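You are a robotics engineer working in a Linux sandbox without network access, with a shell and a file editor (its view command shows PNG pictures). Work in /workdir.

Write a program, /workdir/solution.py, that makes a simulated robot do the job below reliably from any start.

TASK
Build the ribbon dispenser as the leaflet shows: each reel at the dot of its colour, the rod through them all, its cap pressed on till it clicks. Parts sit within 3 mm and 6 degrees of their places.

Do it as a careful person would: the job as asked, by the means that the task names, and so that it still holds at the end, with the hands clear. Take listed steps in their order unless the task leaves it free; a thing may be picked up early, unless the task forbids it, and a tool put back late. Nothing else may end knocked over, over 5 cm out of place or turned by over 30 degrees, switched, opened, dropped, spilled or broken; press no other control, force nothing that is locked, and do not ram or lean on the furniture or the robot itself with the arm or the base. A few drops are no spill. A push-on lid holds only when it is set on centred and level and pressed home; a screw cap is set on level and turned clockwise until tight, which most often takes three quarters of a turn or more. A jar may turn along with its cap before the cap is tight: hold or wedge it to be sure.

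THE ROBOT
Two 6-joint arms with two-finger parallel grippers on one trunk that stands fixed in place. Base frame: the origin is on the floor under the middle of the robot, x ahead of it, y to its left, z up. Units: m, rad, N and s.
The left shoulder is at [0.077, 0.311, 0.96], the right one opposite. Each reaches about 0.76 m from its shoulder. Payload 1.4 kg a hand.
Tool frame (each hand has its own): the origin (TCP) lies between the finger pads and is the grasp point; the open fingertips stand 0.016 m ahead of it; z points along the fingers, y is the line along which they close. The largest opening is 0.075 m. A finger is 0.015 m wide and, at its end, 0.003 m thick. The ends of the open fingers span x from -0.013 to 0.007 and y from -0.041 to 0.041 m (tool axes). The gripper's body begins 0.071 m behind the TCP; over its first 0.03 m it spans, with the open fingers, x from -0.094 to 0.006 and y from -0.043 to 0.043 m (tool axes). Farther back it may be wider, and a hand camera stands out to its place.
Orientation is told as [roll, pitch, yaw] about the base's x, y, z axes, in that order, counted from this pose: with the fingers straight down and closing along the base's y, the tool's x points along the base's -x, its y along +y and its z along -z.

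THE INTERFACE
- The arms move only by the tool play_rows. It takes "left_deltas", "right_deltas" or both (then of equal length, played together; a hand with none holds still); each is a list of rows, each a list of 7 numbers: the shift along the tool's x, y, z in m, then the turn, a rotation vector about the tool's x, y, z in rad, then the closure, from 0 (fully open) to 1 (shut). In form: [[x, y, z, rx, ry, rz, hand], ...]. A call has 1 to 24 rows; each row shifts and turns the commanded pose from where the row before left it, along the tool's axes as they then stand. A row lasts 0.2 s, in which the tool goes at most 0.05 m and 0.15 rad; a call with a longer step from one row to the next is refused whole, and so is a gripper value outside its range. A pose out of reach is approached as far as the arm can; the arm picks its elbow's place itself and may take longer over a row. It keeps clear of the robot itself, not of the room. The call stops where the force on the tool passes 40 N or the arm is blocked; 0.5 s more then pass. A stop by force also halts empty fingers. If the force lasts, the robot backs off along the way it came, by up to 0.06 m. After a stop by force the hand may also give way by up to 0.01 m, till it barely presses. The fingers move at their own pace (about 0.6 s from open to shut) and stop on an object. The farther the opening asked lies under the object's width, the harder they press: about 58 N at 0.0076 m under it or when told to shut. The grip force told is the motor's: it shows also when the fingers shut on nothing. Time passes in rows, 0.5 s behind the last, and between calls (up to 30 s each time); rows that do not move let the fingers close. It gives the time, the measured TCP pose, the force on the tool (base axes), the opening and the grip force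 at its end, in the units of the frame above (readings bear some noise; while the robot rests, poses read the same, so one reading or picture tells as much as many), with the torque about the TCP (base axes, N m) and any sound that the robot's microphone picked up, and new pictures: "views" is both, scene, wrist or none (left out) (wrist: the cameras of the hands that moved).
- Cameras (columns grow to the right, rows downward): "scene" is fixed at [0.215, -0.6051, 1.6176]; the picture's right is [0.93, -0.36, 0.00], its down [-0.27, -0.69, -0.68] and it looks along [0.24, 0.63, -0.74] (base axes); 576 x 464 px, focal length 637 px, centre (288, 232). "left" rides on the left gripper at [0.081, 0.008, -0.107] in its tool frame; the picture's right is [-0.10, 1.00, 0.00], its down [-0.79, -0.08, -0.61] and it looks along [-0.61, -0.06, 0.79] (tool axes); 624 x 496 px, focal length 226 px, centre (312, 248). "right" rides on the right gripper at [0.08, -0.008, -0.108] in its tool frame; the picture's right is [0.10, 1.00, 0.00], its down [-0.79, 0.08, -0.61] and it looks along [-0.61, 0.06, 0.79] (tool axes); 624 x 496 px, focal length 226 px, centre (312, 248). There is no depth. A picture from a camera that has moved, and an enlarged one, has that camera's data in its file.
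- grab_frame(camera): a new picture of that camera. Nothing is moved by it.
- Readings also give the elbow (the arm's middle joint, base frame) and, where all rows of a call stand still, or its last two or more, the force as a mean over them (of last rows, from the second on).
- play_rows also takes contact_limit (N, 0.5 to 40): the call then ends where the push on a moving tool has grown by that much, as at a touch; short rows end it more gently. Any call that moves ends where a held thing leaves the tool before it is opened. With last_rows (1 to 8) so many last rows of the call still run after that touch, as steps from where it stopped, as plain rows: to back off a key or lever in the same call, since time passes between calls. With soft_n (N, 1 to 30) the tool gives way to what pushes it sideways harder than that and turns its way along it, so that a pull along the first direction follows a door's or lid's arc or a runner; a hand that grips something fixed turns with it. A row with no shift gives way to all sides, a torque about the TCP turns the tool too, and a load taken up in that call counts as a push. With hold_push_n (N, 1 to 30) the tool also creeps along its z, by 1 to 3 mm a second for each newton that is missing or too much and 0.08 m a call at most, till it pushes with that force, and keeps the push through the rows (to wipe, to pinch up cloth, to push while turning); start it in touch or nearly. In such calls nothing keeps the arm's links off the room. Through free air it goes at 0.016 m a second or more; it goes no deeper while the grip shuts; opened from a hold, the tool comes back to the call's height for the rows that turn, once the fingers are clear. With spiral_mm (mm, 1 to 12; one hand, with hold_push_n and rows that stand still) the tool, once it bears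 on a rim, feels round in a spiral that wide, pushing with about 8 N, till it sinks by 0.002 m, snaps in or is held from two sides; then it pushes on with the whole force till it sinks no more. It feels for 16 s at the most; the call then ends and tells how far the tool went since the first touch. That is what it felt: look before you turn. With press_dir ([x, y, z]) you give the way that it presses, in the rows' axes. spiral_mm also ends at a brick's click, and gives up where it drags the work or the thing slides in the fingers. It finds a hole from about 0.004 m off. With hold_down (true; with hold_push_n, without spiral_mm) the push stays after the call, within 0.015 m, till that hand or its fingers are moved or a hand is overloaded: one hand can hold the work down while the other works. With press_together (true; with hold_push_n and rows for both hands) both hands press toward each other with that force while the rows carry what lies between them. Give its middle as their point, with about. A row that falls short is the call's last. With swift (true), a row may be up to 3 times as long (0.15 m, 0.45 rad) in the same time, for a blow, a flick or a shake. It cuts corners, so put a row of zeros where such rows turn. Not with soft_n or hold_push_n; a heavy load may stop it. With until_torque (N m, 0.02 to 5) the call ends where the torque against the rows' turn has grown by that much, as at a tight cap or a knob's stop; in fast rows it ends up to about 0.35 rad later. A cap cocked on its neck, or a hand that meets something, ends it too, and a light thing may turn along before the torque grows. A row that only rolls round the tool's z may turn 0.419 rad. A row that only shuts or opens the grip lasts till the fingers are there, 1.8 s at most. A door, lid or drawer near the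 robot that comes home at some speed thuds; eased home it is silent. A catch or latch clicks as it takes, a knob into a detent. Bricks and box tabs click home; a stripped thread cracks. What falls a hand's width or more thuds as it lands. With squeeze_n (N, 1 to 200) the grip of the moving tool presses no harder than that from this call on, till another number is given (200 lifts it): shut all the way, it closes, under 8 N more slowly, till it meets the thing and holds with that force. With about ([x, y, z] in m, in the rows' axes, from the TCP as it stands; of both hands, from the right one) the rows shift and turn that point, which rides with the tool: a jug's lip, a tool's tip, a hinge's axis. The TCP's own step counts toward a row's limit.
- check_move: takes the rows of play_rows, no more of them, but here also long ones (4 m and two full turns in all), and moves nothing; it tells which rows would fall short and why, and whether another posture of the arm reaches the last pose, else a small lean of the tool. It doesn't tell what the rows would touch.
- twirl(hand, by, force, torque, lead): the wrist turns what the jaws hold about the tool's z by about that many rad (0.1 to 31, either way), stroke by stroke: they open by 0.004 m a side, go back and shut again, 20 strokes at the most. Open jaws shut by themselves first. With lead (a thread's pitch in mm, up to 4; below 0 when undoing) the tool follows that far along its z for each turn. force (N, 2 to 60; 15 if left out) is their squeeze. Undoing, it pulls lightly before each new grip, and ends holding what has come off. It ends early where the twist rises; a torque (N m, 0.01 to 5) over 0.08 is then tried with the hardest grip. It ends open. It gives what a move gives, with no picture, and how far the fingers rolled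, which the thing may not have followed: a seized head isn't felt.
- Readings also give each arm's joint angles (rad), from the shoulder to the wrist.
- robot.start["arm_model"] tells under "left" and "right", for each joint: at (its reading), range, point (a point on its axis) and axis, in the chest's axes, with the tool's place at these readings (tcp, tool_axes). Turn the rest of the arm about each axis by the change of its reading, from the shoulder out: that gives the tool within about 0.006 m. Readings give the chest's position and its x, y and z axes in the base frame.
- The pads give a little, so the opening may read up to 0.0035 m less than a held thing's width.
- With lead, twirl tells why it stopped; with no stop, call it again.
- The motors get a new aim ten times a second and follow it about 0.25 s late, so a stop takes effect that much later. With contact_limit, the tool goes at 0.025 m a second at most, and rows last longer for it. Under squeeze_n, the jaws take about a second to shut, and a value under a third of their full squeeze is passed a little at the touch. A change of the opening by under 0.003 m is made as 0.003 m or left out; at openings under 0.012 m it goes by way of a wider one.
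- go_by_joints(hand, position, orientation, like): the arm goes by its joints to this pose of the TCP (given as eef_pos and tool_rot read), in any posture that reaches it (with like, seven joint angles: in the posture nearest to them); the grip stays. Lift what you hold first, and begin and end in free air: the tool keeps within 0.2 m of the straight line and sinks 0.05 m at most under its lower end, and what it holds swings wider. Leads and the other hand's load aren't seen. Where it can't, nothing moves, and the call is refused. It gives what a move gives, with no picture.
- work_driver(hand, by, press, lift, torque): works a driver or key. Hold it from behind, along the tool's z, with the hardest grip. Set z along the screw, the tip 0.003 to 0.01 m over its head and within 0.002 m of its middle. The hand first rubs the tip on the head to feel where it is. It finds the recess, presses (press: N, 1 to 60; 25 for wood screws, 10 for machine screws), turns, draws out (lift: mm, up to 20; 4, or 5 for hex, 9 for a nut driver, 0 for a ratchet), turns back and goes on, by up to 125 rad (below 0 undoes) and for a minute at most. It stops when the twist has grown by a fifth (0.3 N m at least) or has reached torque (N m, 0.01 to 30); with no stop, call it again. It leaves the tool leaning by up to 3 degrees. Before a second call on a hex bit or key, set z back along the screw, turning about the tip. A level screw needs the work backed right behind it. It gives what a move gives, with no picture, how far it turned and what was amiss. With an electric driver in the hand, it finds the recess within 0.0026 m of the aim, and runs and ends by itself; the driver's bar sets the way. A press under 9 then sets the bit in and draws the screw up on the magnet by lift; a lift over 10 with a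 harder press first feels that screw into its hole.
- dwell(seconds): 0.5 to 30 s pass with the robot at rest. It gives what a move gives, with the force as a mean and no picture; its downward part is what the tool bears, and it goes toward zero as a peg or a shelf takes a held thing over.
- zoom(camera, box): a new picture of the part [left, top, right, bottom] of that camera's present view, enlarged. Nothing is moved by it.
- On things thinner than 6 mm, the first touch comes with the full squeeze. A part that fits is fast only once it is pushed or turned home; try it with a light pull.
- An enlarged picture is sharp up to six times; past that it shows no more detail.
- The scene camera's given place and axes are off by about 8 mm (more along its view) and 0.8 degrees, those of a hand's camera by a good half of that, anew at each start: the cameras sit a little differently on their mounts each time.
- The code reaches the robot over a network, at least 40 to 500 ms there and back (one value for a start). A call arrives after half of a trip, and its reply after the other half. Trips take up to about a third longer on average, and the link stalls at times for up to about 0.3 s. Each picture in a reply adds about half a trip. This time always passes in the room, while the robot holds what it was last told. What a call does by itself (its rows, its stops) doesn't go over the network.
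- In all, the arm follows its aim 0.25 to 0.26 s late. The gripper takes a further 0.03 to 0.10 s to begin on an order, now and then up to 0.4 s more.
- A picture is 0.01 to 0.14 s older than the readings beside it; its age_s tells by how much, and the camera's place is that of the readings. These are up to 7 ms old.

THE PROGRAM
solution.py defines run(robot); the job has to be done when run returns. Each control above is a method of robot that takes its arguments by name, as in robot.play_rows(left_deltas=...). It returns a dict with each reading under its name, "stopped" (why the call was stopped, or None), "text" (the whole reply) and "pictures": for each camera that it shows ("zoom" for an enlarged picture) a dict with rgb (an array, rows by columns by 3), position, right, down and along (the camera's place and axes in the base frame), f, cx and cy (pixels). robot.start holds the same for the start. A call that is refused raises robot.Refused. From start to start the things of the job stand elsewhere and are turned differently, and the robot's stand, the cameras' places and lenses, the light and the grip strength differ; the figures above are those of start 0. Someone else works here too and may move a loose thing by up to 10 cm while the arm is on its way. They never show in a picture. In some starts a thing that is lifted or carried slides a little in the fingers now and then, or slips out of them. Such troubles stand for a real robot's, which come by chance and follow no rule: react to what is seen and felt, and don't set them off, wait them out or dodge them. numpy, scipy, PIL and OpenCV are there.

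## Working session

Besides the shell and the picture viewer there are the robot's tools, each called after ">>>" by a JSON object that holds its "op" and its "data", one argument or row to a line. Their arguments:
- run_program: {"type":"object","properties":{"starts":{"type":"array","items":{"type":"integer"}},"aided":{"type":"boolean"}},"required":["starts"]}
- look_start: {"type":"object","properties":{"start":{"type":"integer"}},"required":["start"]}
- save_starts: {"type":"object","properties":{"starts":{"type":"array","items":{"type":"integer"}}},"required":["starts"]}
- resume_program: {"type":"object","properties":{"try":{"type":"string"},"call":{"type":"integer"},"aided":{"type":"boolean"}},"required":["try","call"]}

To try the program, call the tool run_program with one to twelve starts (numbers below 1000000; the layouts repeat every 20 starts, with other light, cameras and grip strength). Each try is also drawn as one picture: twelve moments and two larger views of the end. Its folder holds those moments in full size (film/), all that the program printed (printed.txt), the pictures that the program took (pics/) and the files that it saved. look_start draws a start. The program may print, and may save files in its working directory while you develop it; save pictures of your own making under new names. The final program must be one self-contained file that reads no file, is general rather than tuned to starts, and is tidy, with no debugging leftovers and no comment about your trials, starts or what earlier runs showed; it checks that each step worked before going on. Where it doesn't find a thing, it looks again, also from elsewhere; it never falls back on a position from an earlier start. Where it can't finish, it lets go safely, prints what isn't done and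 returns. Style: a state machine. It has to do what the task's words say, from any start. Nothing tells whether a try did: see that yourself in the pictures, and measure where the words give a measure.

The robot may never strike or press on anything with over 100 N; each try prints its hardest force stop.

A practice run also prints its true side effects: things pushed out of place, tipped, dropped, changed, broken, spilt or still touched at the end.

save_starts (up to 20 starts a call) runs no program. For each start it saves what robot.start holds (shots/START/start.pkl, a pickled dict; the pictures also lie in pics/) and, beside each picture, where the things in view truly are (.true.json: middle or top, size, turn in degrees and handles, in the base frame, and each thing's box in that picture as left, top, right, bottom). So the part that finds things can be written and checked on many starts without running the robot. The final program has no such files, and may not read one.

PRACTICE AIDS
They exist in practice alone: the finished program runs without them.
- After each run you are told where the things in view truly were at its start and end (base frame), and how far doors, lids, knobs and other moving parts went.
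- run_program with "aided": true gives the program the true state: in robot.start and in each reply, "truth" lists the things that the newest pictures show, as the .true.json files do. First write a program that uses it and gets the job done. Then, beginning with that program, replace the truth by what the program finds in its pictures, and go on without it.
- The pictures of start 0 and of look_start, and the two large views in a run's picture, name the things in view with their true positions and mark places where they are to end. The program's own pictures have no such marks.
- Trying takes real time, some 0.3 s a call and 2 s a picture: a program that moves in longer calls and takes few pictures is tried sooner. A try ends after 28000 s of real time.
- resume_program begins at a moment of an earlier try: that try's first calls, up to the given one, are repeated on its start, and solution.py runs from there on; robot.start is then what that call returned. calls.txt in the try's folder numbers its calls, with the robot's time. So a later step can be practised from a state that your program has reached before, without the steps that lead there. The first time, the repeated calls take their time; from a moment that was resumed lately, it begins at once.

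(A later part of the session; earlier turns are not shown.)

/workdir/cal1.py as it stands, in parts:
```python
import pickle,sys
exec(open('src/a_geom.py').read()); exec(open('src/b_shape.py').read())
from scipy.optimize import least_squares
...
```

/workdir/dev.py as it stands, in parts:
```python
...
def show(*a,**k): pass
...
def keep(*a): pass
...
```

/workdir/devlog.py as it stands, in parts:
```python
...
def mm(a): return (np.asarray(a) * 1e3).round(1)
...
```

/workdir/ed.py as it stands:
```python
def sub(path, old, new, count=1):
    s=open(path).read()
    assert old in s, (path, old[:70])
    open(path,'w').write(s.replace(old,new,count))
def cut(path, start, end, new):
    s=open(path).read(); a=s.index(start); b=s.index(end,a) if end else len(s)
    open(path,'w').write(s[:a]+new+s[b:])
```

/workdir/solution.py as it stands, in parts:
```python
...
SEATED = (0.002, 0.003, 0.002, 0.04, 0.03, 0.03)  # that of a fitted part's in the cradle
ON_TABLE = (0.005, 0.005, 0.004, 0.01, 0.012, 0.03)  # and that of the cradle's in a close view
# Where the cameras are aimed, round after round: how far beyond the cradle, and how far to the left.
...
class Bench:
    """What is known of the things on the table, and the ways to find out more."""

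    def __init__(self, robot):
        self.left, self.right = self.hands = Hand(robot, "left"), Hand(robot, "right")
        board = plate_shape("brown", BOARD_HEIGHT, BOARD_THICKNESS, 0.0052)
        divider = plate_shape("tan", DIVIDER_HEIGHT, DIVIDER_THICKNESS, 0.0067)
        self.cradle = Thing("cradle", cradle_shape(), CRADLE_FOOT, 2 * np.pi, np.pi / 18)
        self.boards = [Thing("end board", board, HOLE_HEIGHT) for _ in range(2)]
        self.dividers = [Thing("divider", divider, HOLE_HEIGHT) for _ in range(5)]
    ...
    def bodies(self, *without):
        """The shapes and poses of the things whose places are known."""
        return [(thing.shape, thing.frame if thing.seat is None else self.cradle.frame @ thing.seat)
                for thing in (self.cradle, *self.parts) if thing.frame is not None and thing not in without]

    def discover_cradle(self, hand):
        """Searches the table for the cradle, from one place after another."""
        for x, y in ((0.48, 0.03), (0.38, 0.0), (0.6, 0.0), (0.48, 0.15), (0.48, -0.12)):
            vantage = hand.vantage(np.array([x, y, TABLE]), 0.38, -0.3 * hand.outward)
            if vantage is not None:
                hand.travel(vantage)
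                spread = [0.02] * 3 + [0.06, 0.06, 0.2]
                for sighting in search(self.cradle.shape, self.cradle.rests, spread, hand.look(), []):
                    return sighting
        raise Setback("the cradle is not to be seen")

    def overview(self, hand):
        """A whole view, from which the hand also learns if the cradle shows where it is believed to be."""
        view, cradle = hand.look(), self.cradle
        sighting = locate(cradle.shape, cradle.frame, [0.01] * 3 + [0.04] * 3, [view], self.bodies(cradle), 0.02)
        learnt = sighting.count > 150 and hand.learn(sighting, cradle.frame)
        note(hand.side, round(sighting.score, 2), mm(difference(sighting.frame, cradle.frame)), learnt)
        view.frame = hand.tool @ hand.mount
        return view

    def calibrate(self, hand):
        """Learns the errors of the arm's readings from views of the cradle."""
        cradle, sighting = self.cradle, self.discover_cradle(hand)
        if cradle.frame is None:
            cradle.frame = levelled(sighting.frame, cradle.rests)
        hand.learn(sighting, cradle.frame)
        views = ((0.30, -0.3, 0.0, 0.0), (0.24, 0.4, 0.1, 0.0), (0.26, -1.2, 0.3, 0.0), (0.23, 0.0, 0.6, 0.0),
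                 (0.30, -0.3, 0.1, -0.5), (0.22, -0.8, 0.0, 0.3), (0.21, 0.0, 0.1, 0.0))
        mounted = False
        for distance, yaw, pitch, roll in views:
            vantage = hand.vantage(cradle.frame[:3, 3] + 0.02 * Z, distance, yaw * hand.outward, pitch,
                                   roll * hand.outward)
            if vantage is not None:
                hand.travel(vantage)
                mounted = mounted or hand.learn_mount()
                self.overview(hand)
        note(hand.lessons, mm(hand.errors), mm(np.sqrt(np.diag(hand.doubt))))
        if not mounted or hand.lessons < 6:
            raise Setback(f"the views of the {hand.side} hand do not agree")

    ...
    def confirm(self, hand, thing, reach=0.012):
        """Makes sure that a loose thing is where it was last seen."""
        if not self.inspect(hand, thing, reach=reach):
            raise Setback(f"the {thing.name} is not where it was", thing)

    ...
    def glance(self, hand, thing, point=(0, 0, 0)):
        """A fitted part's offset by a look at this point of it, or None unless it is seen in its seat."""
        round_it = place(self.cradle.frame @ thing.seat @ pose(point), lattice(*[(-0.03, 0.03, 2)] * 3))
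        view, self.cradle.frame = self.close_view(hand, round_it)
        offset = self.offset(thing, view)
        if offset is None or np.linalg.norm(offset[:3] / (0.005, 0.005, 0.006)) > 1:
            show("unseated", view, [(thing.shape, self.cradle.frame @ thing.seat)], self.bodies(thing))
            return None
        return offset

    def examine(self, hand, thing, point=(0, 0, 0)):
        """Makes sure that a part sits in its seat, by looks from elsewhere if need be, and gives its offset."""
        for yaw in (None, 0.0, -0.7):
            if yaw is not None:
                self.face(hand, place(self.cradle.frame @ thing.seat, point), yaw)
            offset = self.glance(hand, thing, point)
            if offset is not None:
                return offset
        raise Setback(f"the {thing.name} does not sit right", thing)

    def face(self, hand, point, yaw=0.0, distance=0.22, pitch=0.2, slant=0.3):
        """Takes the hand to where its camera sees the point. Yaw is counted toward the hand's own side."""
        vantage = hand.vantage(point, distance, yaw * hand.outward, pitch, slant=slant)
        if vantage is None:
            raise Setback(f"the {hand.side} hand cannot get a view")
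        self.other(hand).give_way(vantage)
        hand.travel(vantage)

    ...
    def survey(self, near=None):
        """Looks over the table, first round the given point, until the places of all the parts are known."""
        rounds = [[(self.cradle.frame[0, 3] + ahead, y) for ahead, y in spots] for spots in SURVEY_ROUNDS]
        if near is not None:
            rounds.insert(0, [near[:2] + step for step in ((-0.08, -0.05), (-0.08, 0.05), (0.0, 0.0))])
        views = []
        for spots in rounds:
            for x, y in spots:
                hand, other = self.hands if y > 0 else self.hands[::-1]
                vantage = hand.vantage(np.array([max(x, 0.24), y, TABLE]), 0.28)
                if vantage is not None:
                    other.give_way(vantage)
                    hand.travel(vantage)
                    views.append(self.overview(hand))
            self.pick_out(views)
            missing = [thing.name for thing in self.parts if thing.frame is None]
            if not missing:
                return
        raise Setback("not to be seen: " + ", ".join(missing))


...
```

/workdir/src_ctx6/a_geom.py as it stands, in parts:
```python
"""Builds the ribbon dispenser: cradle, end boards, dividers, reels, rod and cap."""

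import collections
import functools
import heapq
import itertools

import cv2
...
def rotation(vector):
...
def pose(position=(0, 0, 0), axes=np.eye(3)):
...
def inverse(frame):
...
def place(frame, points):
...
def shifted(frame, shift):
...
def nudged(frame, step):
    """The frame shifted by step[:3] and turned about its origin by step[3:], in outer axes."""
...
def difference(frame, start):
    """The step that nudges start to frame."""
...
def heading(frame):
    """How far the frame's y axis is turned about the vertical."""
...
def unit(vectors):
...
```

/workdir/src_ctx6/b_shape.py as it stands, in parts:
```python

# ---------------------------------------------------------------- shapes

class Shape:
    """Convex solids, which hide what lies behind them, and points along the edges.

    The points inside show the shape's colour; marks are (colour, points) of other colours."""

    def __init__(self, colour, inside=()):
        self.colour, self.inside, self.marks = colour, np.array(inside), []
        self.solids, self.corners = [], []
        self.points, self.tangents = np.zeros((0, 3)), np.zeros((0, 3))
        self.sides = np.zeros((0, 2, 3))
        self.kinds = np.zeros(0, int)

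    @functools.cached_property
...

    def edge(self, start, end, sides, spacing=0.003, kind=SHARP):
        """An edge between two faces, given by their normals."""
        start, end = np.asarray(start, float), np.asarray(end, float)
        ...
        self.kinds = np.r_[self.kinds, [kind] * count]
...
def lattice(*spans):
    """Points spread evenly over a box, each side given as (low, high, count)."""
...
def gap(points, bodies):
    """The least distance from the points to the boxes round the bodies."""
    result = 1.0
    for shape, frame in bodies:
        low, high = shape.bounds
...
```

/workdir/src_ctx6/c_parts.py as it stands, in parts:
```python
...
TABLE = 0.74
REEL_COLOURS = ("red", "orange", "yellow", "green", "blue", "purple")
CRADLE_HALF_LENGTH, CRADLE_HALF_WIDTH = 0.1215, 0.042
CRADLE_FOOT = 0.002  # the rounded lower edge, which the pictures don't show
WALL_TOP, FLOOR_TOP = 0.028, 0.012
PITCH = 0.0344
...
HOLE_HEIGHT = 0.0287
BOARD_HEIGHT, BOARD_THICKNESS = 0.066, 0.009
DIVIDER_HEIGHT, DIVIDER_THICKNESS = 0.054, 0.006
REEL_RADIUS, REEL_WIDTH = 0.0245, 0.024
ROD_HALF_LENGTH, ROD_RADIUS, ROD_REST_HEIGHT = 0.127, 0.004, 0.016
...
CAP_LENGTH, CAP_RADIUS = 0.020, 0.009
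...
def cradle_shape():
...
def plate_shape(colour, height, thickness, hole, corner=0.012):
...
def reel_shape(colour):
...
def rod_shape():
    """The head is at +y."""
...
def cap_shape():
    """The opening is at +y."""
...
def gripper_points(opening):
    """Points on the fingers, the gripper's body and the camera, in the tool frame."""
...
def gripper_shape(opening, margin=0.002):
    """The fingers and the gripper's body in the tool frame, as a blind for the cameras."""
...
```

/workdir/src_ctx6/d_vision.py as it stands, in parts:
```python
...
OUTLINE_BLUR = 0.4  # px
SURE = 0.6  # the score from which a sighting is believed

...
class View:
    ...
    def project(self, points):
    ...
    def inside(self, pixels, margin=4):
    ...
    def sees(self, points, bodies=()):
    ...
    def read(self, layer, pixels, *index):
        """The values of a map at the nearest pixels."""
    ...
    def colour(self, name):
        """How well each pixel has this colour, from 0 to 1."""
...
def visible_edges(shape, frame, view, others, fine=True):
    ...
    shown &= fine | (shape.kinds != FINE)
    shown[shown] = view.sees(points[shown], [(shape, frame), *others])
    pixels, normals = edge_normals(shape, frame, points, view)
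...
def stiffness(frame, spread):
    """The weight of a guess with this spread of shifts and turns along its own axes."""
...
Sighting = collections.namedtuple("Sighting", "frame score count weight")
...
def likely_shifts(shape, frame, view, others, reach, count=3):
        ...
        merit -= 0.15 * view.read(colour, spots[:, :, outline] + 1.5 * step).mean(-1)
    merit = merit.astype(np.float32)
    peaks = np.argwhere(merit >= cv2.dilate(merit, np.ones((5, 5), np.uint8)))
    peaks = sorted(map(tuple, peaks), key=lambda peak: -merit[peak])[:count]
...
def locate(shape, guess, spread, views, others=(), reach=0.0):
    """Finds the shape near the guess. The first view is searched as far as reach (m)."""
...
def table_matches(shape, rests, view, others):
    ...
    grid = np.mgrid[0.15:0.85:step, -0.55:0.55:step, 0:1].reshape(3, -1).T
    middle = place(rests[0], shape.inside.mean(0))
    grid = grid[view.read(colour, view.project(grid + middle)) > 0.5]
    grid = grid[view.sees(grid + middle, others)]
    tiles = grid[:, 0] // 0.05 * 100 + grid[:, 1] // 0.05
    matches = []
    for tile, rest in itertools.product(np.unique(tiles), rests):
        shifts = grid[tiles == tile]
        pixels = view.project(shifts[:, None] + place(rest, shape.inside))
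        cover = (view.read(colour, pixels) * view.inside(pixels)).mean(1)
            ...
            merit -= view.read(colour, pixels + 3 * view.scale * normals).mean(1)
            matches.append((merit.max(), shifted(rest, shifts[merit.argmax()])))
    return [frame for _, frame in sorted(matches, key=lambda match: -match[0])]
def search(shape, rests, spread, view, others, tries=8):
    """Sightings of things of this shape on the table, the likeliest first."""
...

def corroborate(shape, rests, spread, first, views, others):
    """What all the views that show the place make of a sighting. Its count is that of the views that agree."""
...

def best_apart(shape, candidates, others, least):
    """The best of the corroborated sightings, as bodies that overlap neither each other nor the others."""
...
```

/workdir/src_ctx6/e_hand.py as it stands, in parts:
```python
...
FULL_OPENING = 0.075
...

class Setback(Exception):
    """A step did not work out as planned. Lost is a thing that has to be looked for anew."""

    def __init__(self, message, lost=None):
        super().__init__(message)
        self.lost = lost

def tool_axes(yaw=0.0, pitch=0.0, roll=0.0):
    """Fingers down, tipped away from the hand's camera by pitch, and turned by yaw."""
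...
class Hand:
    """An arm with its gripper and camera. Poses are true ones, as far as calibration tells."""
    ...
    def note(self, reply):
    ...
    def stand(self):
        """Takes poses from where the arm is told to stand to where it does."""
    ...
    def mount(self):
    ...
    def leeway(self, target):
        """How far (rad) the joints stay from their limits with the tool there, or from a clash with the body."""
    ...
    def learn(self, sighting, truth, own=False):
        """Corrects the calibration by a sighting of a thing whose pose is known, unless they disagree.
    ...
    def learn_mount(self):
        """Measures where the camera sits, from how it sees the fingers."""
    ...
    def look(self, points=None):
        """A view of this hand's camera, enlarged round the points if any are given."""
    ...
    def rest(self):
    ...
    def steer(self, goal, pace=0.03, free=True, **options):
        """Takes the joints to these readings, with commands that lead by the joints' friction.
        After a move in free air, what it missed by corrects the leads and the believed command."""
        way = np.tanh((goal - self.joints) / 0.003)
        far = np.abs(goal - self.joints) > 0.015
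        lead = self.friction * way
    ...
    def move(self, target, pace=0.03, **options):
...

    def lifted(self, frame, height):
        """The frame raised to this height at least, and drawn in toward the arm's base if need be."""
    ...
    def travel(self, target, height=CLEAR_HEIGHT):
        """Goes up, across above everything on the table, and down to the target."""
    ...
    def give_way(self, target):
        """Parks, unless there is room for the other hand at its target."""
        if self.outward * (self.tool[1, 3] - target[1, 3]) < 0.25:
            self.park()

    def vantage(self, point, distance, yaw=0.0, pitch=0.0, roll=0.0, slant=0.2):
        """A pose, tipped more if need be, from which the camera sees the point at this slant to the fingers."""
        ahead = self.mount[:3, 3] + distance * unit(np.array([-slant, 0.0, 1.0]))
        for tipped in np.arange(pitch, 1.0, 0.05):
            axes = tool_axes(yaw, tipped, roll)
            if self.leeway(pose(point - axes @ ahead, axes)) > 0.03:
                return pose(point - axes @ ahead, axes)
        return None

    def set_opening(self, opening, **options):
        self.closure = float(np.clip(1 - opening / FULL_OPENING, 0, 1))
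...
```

```bash
cd /workdir; python3 - <<'E'
from ed import *
# ---- geometry / shapes
sub('src/a_geom.py','import collections\nimport functools','import collections\nimport contextlib\nimport copy\nimport enum\nimport functools')
sub('src/a_geom.py','''

# ---------------------------------------------------------------- shapes
''','\n') if '---- shapes' in open('src/a_geom.py').read() else None
sub('src/b_shape.py','''    The points inside show the shape's colour; marks are (colour, points) of other colours."""''',
'''    The points inside show the shape's colour; marks are (colour, points) of other colours.
    Riders are (shape, pose) of things that move with it."""''')
sub('src/b_shape.py','''        self.colour, self.inside, self.marks = colour, np.array(inside), []
        self.solids, self.corners = [], []''','''        self.colour, self.inside = colour, np.array(inside)
        self.marks, self.riders, self.solids, self.corners = [], [], [], []''')
sub('src/b_shape.py','''    def edge(self, start''','''    def riders_at(self, frame):
        return [(shape, frame @ seat) for shape, seat in self.riders]

    def edge(self, start''')
# ---- vision
p='src/d_vision.py'
sub(p,'view.sees(points[shown], [(shape, frame), *others])','view.sees(points[shown], [(shape, frame), *shape.riders_at(frame), *others])')
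sub(p,'''    result = 1.0
    for spots in ([(shape.colour''','''    result, others = 1.0, [*shape.riders_at(frame), *others]
    for spots in ([(shape.colour''')
sub(p,'''    merit = merit.astype(np.float32)
''','''    for name, mark in shape.marks:
        mark = place(frame, mark)
        merit += MARK_MERIT * view.read(view.colour(name), view.project(mark) + shifts[:, :, None]).mean(-1)
    merit = merit.astype(np.float32)
''')
sub(p,'SURE = 0.6','MARK_MERIT = 0.1  # what a mark of the right colour adds to a match\nSURE = 0.6')
sub(p,'''    middle = place(rests[0], shape.inside.mean(0))
    grid = grid[view.read(colour, view.project(grid + middle)) > 0.5]
    grid = grid[view.sees(grid + middle, others)]
''','''    middle = shape.inside.mean(0)
    grid = grid + place(rests[0], middle) * Z
    grid = grid[view.read(colour, view.project(grid)) > 0.5]
    grid = grid[view.sees(grid, others)]
''')
sub(p,'        shifts = grid[tiles == tile]\n','        shifts = (grid[tiles == tile] - place(rest, middle)) * (1, 1, 0)\n')
sub(p,'''            matches.append((merit.max()''','''            for name, mark in shape.marks:
                pixels = view.project(shifts[:, None] + place(rest, mark))
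                merit += MARK_MERIT * view.read(view.colour(name), pixels).mean(1)
            matches.append((merit.max()''')
cut(p,'def corroborate',None,'''def levelled(frame, rest):
    """The frame as it would be if it rested exactly like this."""
    return pose((*frame[:2, 3], rest[2, 3]), rotation(np.cross(frame[:3, :3] @ rest[2, :3], Z)) @ frame[:3, :3])


def corroborate(shape, rest, spread, first, views, others):
    """What all the views that show the place make of a sighting. Its count is that of the views that agree."""
    guess = levelled(first.frame, rest)
    sightings = [locate(shape, guess, spread, [view], others, 0.01) for view in views
                 if view.sees(place(guess, shape.inside), others).mean() > 0.7]
    sure = [sighting for sighting in sightings if sighting.score > SURE]
    if not sure:
        return Sighting(guess, 0.0, 0, None)
    frame = nudged(guess, np.median([difference(sighting.frame, guess) for sighting in sure], 0))
    errors = [difference(sighting.frame, frame) for sighting in sightings]
    scores = np.array([sighting.score * (error @ stiffness(frame, spread) @ error < 4)
                       for sighting, error in zip(sightings, errors)])
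    return Sighting(levelled(frame, rest), scores.mean(), np.sum(scores > SURE), None)


def best_apart(shape, candidates, others, least):
    """The best of the corroborated sightings, as bodies that overlap neither each other nor the others."""
    chosen = []
    for found in sorted(candidates, key=lambda found: -found.score * min(found.count, 3)):
        points = place(found.frame, shape.inside)
        if found.score > least and found.count > 1 and gap(points, others) > 0.002 and gap(points, chosen) > 0.008:
            chosen.append((shape, found.frame))
    return chosen
''')
# ---- hand
p='src/e_hand.py'
cut(p,'class Setback','def tool_axes','''class Setback(Exception):
    """A step did not work out as planned."""


''')
sub(p,'''        way = np.tanh((goal - self.joints) / 0.003)
''','''        if np.abs(goal - self.joints).max() > 2.2 and self.steer((goal + self.joints) / 2, pace, free, **options):
            return True  # the halfway pose makes the wrist turn the right way round
        way = np.tanh((goal - self.joints) / 0.003)
''')
sub(p,'''    def lifted(self''','''    def feel_table(self, over):
        """Lowers the fingers from this pose onto the table, and tells how much higher it is than believed."""
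        fingers = gripper_points(self.opening)
        self.move(shifted(over, Z * (TABLE - 0.008 - place(over, fingers)[:, 2].min())), 0.004, free=False)
        return place(self.tool, fingers)[:, 2].min() - TABLE

    def lifted(self''')
sub(p,'target[1, 3]) < 0.25:','target[1, 3]) < 0.21:')
cut(p,'    def vantage(self','    def set_opening','''    def vantage(self, point, distance, yaw=0.0, pitch=0.0, roll=0.0, slant=0.2):
        """A pose, tipped more if need be, from which the camera sees the point at this slant to the fingers."""
        ahead = self.mount[:3, 3] + distance * unit(np.array([-slant, 0.0, 1.0]))
        for tipped in np.arange(pitch, 1.0, 0.05):
            axes = tool_axes(yaw, tipped, roll)
            if self.leeway(pose(point - axes @ ahead, axes)) > 0.03:
                return pose(point - axes @ ahead, axes)
        return None

''')
E
head -8 src/b_shape.py; tail -8 src/a_geom.py
cat > src/f_bench.py <<'E'


# ---------------------------------------------------------------- the bench

# Spreads of poses along a thing's own axes: standing on the table, fallen over on it, fitted in the cradle,
# and that of the cradle in a close view.
STANDING = (0.008, 0.008, 0.0012, 0.008, 0.008, 0.15)
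FALLEN = (0.008, 0.003, 0.008, 0.06, 0.15, 0.06)
SEATED = (0.002, 0.003, 0.002, 0.04, 0.03, 0.03)
ON_TABLE = (0.005, 0.005, 0.004, 0.01, 0.012, 0.03)
# Where the cameras are aimed, round after round: how far beyond the cradle, and how far to the left.
SURVEY_ROUNDS = (
    ((-0.18, 0.14), (-0.18, 0.3), (-0.07, 0.27), (-0.07, 0.15),
     (-0.18, -0.1), (-0.18, -0.26), (-0.07, -0.24), (-0.07, -0.11)),
    ((-0.25, -0.2), (-0.13, -0.33), (-0.25, 0.24), (-0.13, 0.38)),
    ((0.03, 0.36), (0.06, 0.1), (-0.22, 0.02), (0.06, -0.07), (0.03, -0.32)),
)
CRADLE_SEARCH = ((0.48, 0.03), (0.38, 0.0), (0.6, 0.0), (0.48, 0.15), (0.48, -0.12))

Status = enum.Enum("Status", "MISSING LOOSE AWKWARD HELD FITTED")


def lie(height, tip=0.0, turn=np.pi, step=np.pi / 12):
    """The poses at x = y = 0, heading by heading, of a thing that rests at this height, tipped about its x axis."""
    return [pose((0, 0, TABLE + height), rotation(Z * yaw) @ rotation(X * tip))
            for yaw in np.arange(0, turn - 1e-6, step)]


def plate_lies(thickness):
    flat = [lie(height + thickness / 2, np.pi / 2, 2 * np.pi) for height in (0.0, CRADLE_FOOT + WALL_TOP)]
    return [lie(HOLE_HEIGHT), *flat]


def stands(frame):
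    return frame[2, 2] > 0.7


def resting_spread(frame):
    return STANDING if stands(frame) else FALLEN


class Thing:
    """A part of the kit. Its lies are the ways in which it can rest, the usual one first."""

    def __init__(self, name, shape, lies, play=0.005):
        self.name, self.shape, self.lies = name, shape, lies
        self.play = play  # how far it may lie from its seat along the rod
        self.status = Status.MISSING
        self.frame = None  # where it was last known to be loose
        self.home = None  # where it was first seen, and where its holder stays
        self.seat = None  # the pose in the cradle that it has or is meant for

    def found(self, frame):
        self.frame, self.status = frame, Status.LOOSE
        self.home = frame if self.home is None else self.home

    def lost(self, why):
        self.status = Status.MISSING
        return Setback(f"the {self.name} {why}")

    def awkward(self):
        self.status = Status.AWKWARD
        return Setback(f"no hand can take the {self.name} as it lies")

    def levelled(self, frame):
        return levelled(frame, min((rests[0] for rests in self.lies), key=lambda rest: np.linalg.norm(rest[2] - frame[2])))


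class Bench:
    """What is known of the things on the table, and the ways to find out more."""

    def __init__(self, robot):
        self.left, self.right = self.hands = Hand(robot, "left"), Hand(robot, "right")
        board = plate_shape("brown", BOARD_HEIGHT, BOARD_THICKNESS, 0.0052)
        divider = plate_shape("tan", DIVIDER_HEIGHT, DIVIDER_THICKNESS, 0.0067)
        reel_lies = [lie(REEL_RADIUS), lie(REEL_WIDTH / 2, np.pi / 2, step=np.pi)]
        rod_lies = [lie(*how, 2 * np.pi, np.pi / 45) for how in ((ROD_REST_HEIGHT, 0.0), (0.0072, 0.0255))]
        cap_lies = [lie(CAP_RADIUS), *(lie(CAP_LENGTH / 2, tip, step=np.pi) for tip in (np.pi / 2, -np.pi / 2))]
        self.cradle = Thing("cradle", cradle_shape(), [lie(CRADLE_FOOT, 0.0, 2 * np.pi, np.pi / 18)])
        self.boards = [Thing("end board", board, plate_lies(BOARD_THICKNESS)) for _ in range(2)]
        self.dividers = [Thing("divider", divider, plate_lies(DIVIDER_THICKNESS)) for _ in range(5)]
        self.reels = [Thing(colour + " reel", reel_shape(colour), reel_lies) for colour in REEL_COLOURS]
        self.rod = Thing("rod", rod_shape(), rod_lies, 0.012)
        self.cap = Thing("cap", cap_shape(), cap_lies, 0.008)
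        self.parts = [self.rod, *self.reels, *self.boards, *self.dividers, self.cap]
        self.loads = []

    def other(self, hand):
        return self.right if hand is self.left else self.left

    def having(self, *statuses):
        return [part for part in self.parts if part.status in statuses]

    def seat_of(self, part):
        return self.cradle.frame @ part.seat

    def loose_bodies(self, *without):
        return [(part.shape, part.frame) for part in self.having(Status.LOOSE, Status.AWKWARD) if part not in without]

    def bodies(self, *without):
        """The shapes and poses of the things whose places are known."""
        fitted = [(part.shape, self.seat_of(part)) for part in self.having(Status.FITTED) if part not in without]
        return [(self.cradle.shape, self.cradle.frame)] * (self.cradle not in without) + fitted + self.loose_bodies(*without)

    def holders(self):
        """The places that parts have left, where their holders stand."""
        return [(part.shape, part.home) for part in self.parts if part.home is not None and (
            part.status is not Status.LOOSE or np.linalg.norm(difference(part.frame, part.home)[:2]) > 0.015)]

    # -- the cradle

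    def laden_cradle(self):
        """The cradle's shape with the parts that are in it."""
        shape = copy.copy(self.cradle.shape)
        shape.riders = [(part.shape, part.seat) for part in self.having(Status.FITTED)]
        return shape

    def discover_cradle(self, hand):
        """Searches the table for the cradle, from one place after another."""
        shape, spread = self.laden_cradle(), [0.02] * 3 + [0.06, 0.06, 0.2]
        if shape.riders:  # of its wood, only the wall between the dots is sure to show
            shape.inside = np.array(lattice((-0.039, -0.033, 2), (-3 * PITCH, 3 * PITCH, 7), (0.014, 0.027, 2)))
        last = [] if self.cradle.frame is None else [self.cradle.frame[:2, 3] - (0.04, 0.0)]
        for x, y in (*last, *CRADLE_SEARCH):
            vantage = hand.vantage(np.array([x, y, TABLE]), 0.38, -0.3 * hand.outward)
            if vantage is not None:
                hand.travel(vantage)
                for sighting in search(shape, self.cradle.lies[0], spread, hand.look(), []):
                    return sighting
        raise Setback("the cradle is not to be seen")

    def overview(self, hand):
        """A whole view, from which the hand also learns if the cradle shows where it is believed to be."""
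        view, frame = hand.look(), self.cradle.frame
        sighting = locate(self.laden_cradle(), frame, [0.01] * 3 + [0.04] * 3, [view], self.loose_bodies(), 0.02)
        learnt = sighting.count > 150 and hand.learn(sighting, frame)
        note(hand.side, round(sighting.score, 2), mm(difference(sighting.frame, frame)), learnt)
        view.frame = hand.tool @ hand.mount
        return view

    def calibrate(self, hand):
        """Learns the errors of the arm's readings from views of the cradle."""
        cradle, sighting = self.cradle, self.discover_cradle(hand)
        if cradle.status is Status.MISSING:
            cradle.found(cradle.levelled(sighting.frame))
        hand.learn(sighting, cradle.frame)
        views = ((0.30, -0.3, 0.0, 0.0), (0.24, 0.4, 0.1, 0.0), (0.26, -1.2, 0.3, 0.0), (0.23, 0.0, 0.6, 0.0),
                 (0.30, -0.3, 0.1, -0.5), (0.22, -0.8, 0.0, 0.3), (0.21, 0.0, 0.1, 0.0))
        mounted = False
        for distance, yaw, pitch, roll in views:
            vantage = hand.vantage(cradle.frame[:3, 3] + 0.02 * Z, distance, yaw * hand.outward, pitch,
                                   roll * hand.outward)
            if vantage is not None:
                hand.travel(vantage)
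                mounted = mounted or hand.learn_mount()
                self.overview(hand)
        note(hand.lessons, mm(hand.errors), mm(np.sqrt(np.diag(hand.doubt))))
        if not mounted or hand.lessons < 6:
            raise Setback(f"the views of the {hand.side} hand do not agree")

    def close_view(self, hand, points, loads=(), reach=0.012):
        """An enlarged view of the points and the cradle near them, and the cradle's pose as it shows there."""
        cradle = self.cradle
        along = place(inverse(cradle.frame), points)[:, 1].mean()
        along = np.clip(along, 0.09 - CRADLE_HALF_LENGTH, CRADLE_HALF_LENGTH - 0.09)
        near = place(cradle.frame, lattice((-0.045, 0.045, 2), (along - 0.07, along + 0.07, 2), (0, 0.03, 2)))
        other, others = self.other(hand), [*self.loose_bodies(), *loads]
        for span in (reach, 0.03):
            view = hand.look(np.r_[near, points])
            view.blinds += [(gripper_shape(other.opening, 0.005), inverse(view.frame) @ other.tool)]
            sighting = locate(self.laden_cradle(), cradle.frame, ON_TABLE, [view], others, span)
            if np.linalg.norm(difference(sighting.frame, cradle.frame)[:3]) > 0.012:
                sighting = locate(self.laden_cradle(), sighting.frame, ON_TABLE, [view], others, 0.008)
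            note("close view", hand.side, round(sighting.score, 2), sighting.count, mm(difference(sighting.frame, cradle.frame)))
            if sighting.score > SURE:
                return view, sighting.frame
            keep("close")
            show("bad", view, [(cradle.shape, sighting.frame)], [*self.bodies(cradle), *loads])
            hand.rest()
        raise cradle.lost("is not where it was")

    # -- single things

    def face(self, hand, point, yaw=0.0, distance=0.22, pitch=0.2, slant=0.3):
        """Takes the hand to where its camera sees the point. Yaw is counted toward the hand's own side."""
        vantage = hand.vantage(point, distance, yaw * hand.outward, pitch, slant=slant)
        if vantage is None:
            raise Setback(f"the {hand.side} hand cannot get a view")
        self.other(hand).give_way(vantage)
        hand.travel(vantage)

    def watch(self, hand, point, yaw=-1.2, distance=0.42, pitch=0.35, slant=0.5):
        """Posts the hand, clear of the other, where its camera sees that one's work."""
        vantage = hand.vantage(point, distance, yaw * hand.outward, pitch, slant=slant)
        if vantage is None:
            raise Setback(f"the {hand.side} hand cannot get a view")
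        if hand.opening < 0.07:
            hand.set_opening(FULL_OPENING)
        hand.travel(vantage)

    def confirm(self, hand, thing, reach=0.012):
        """Makes sure by a close look that a loose thing is where it was last seen, and gives the view."""
        box = place(thing.frame, list(itertools.product(*np.transpose(thing.shape.bounds) + (-reach, reach))))
        view, others = hand.look(box), self.bodies(thing)
        sighting = locate(thing.shape, thing.levelled(thing.frame), resting_spread(thing.frame), [view], others, reach)
        note("inspect", thing.name, round(sighting.score, 2), sighting.count, mm(difference(sighting.frame, thing.frame)))
        if sighting.score < 0.7: keep("inspect")
        show(thing.name.replace(" ", "_"), view, [(thing.shape, sighting.frame)], others)
        if sighting.score < SURE or sighting.count < 30:
            raise thing.lost("is not where it was")
        thing.frame = sighting.frame
        return view

    def glance(self, hand, part, point=(0, 0, 0)):
        """How far a part lies from its seat, by a look at this point of it, or None unless it is seen there."""
        round_it = place(self.seat_of(part) @ pose(point), lattice(*[(-0.03, 0.03, 2)] * 3))
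        view, self.cradle.frame = self.close_view(hand, round_it)
        sighting = locate(part.shape, self.seat_of(part), SEATED, [view], self.bodies(part), 0.8 * part.play)
        offset = difference(inverse(self.cradle.frame) @ sighting.frame, part.seat)
        note("   offset", part.name, round(sighting.score, 2), sighting.count, mm(offset))
        if sighting.score > SURE and sighting.count > 15 and np.linalg.norm(offset[:3] / (0.005, part.play, 0.006)) < 1:
            return offset
        keep("offset")
        show("unseated", view, [(part.shape, self.seat_of(part))], self.bodies(part))
        return None

    def examine(self, hand, part, point=(0, 0, 0)):
        """Makes sure that a part sits in its seat, by looks from elsewhere if need be, and gives its offset."""
        for yaw in (None, 0.0, -0.7):
            if yaw is not None:
                self.face(hand, place(self.seat_of(part), point), yaw)
            offset = self.glance(hand, part, point)
            if offset is not None:
                return offset
        part.frame = self.seat_of(part)
        raise part.lost("does not sit right")

    # -- the whole table

    def pick_out(self, views, thorough):
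        """Gives the missing parts the places on which most views agree. A thorough search is for all their lies."""
        missing = self.having(Status.MISSING)
        for shape in dict.fromkeys(part.shape for part in missing):
            if shape is self.cap.shape and self.rod.status is Status.MISSING:
                continue  # the rod's head looks like the cap
            alike = [part for part in missing if part.shape is shape]
            others, candidates = self.bodies(), []
            for view in views:
                agreed = best_apart(shape, candidates, others, 0.75)
                for rests in alike[0].lies[:None if thorough else 1] * (len(agreed) < len(alike)):
                    spread, known = resting_spread(rests[0]), others + agreed
                    candidates += [corroborate(shape, rests[0], spread, sighting, views, known)
                                   for sighting in search(shape, rests, spread, view, known, 4 + 2 * len(alike))]
            note("candidates", alike[0].name, [(round(c.score, 2), int(c.count), *mm(c.frame[:3, 3]).round().tolist()) for c in candidates]) if thorough else None
            for part, (_, frame) in zip(alike, best_apart(shape, candidates, others, SURE)):
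                part.found(frame)
                note("found", part.name, [(round(c.score, 2), int(c.count)) for c in candidates if c.frame is frame], mm(frame[:3, 3]), round(np.degrees(heading(frame))), frame[2, :3])
        show("survey", views[-1], self.bodies())

    def survey(self):
        """Looks over the table, first round where the missing parts last were, until all of them are found."""
        nearby = [[part.frame[:2, 3] + step for step in ((-0.08, -0.05), (-0.08, 0.05), (0.0, 0.0))]
                  for part in self.having(Status.MISSING) if part.frame is not None]
        rounds = [[(self.cradle.frame[0, 3] + ahead, y) for ahead, y in spots] for spots in SURVEY_ROUNDS]
        views = []
        for spots in nearby + rounds:
            thorough = bool(nearby or views)
            for x, y in spots:
                hand, other = self.hands if y > 0 else self.hands[::-1]
                vantage = hand.vantage(np.array([max(x, 0.24), y, TABLE]), 0.28)
                if vantage is not None:
                    other.give_way(vantage)
                    hand.travel(vantage)
                    views.append(self.overview(hand))
            self.pick_out(views, thorough)
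            if not self.having(Status.MISSING):
                return
        raise Setback("not to be seen: " + ", ".join(part.name for part in self.having(Status.MISSING)))
E
```

```text
# ---------------------------------------------------------------- shapes

class Shape:
    """Convex solids, which hide what lies behind them, and points along the edges.

    The points inside show the shape's colour; marks are (colour, points) of other colours.
    Riders are (shape, pose) of things that move with it."""

def wrapped(angle):
    return (angle + np.pi) % (2 * np.pi) - np.pi


def unit(vectors):
    return vectors / (np.linalg.norm(vectors, axis=-1, keepdims=True) + 1e-12)
```

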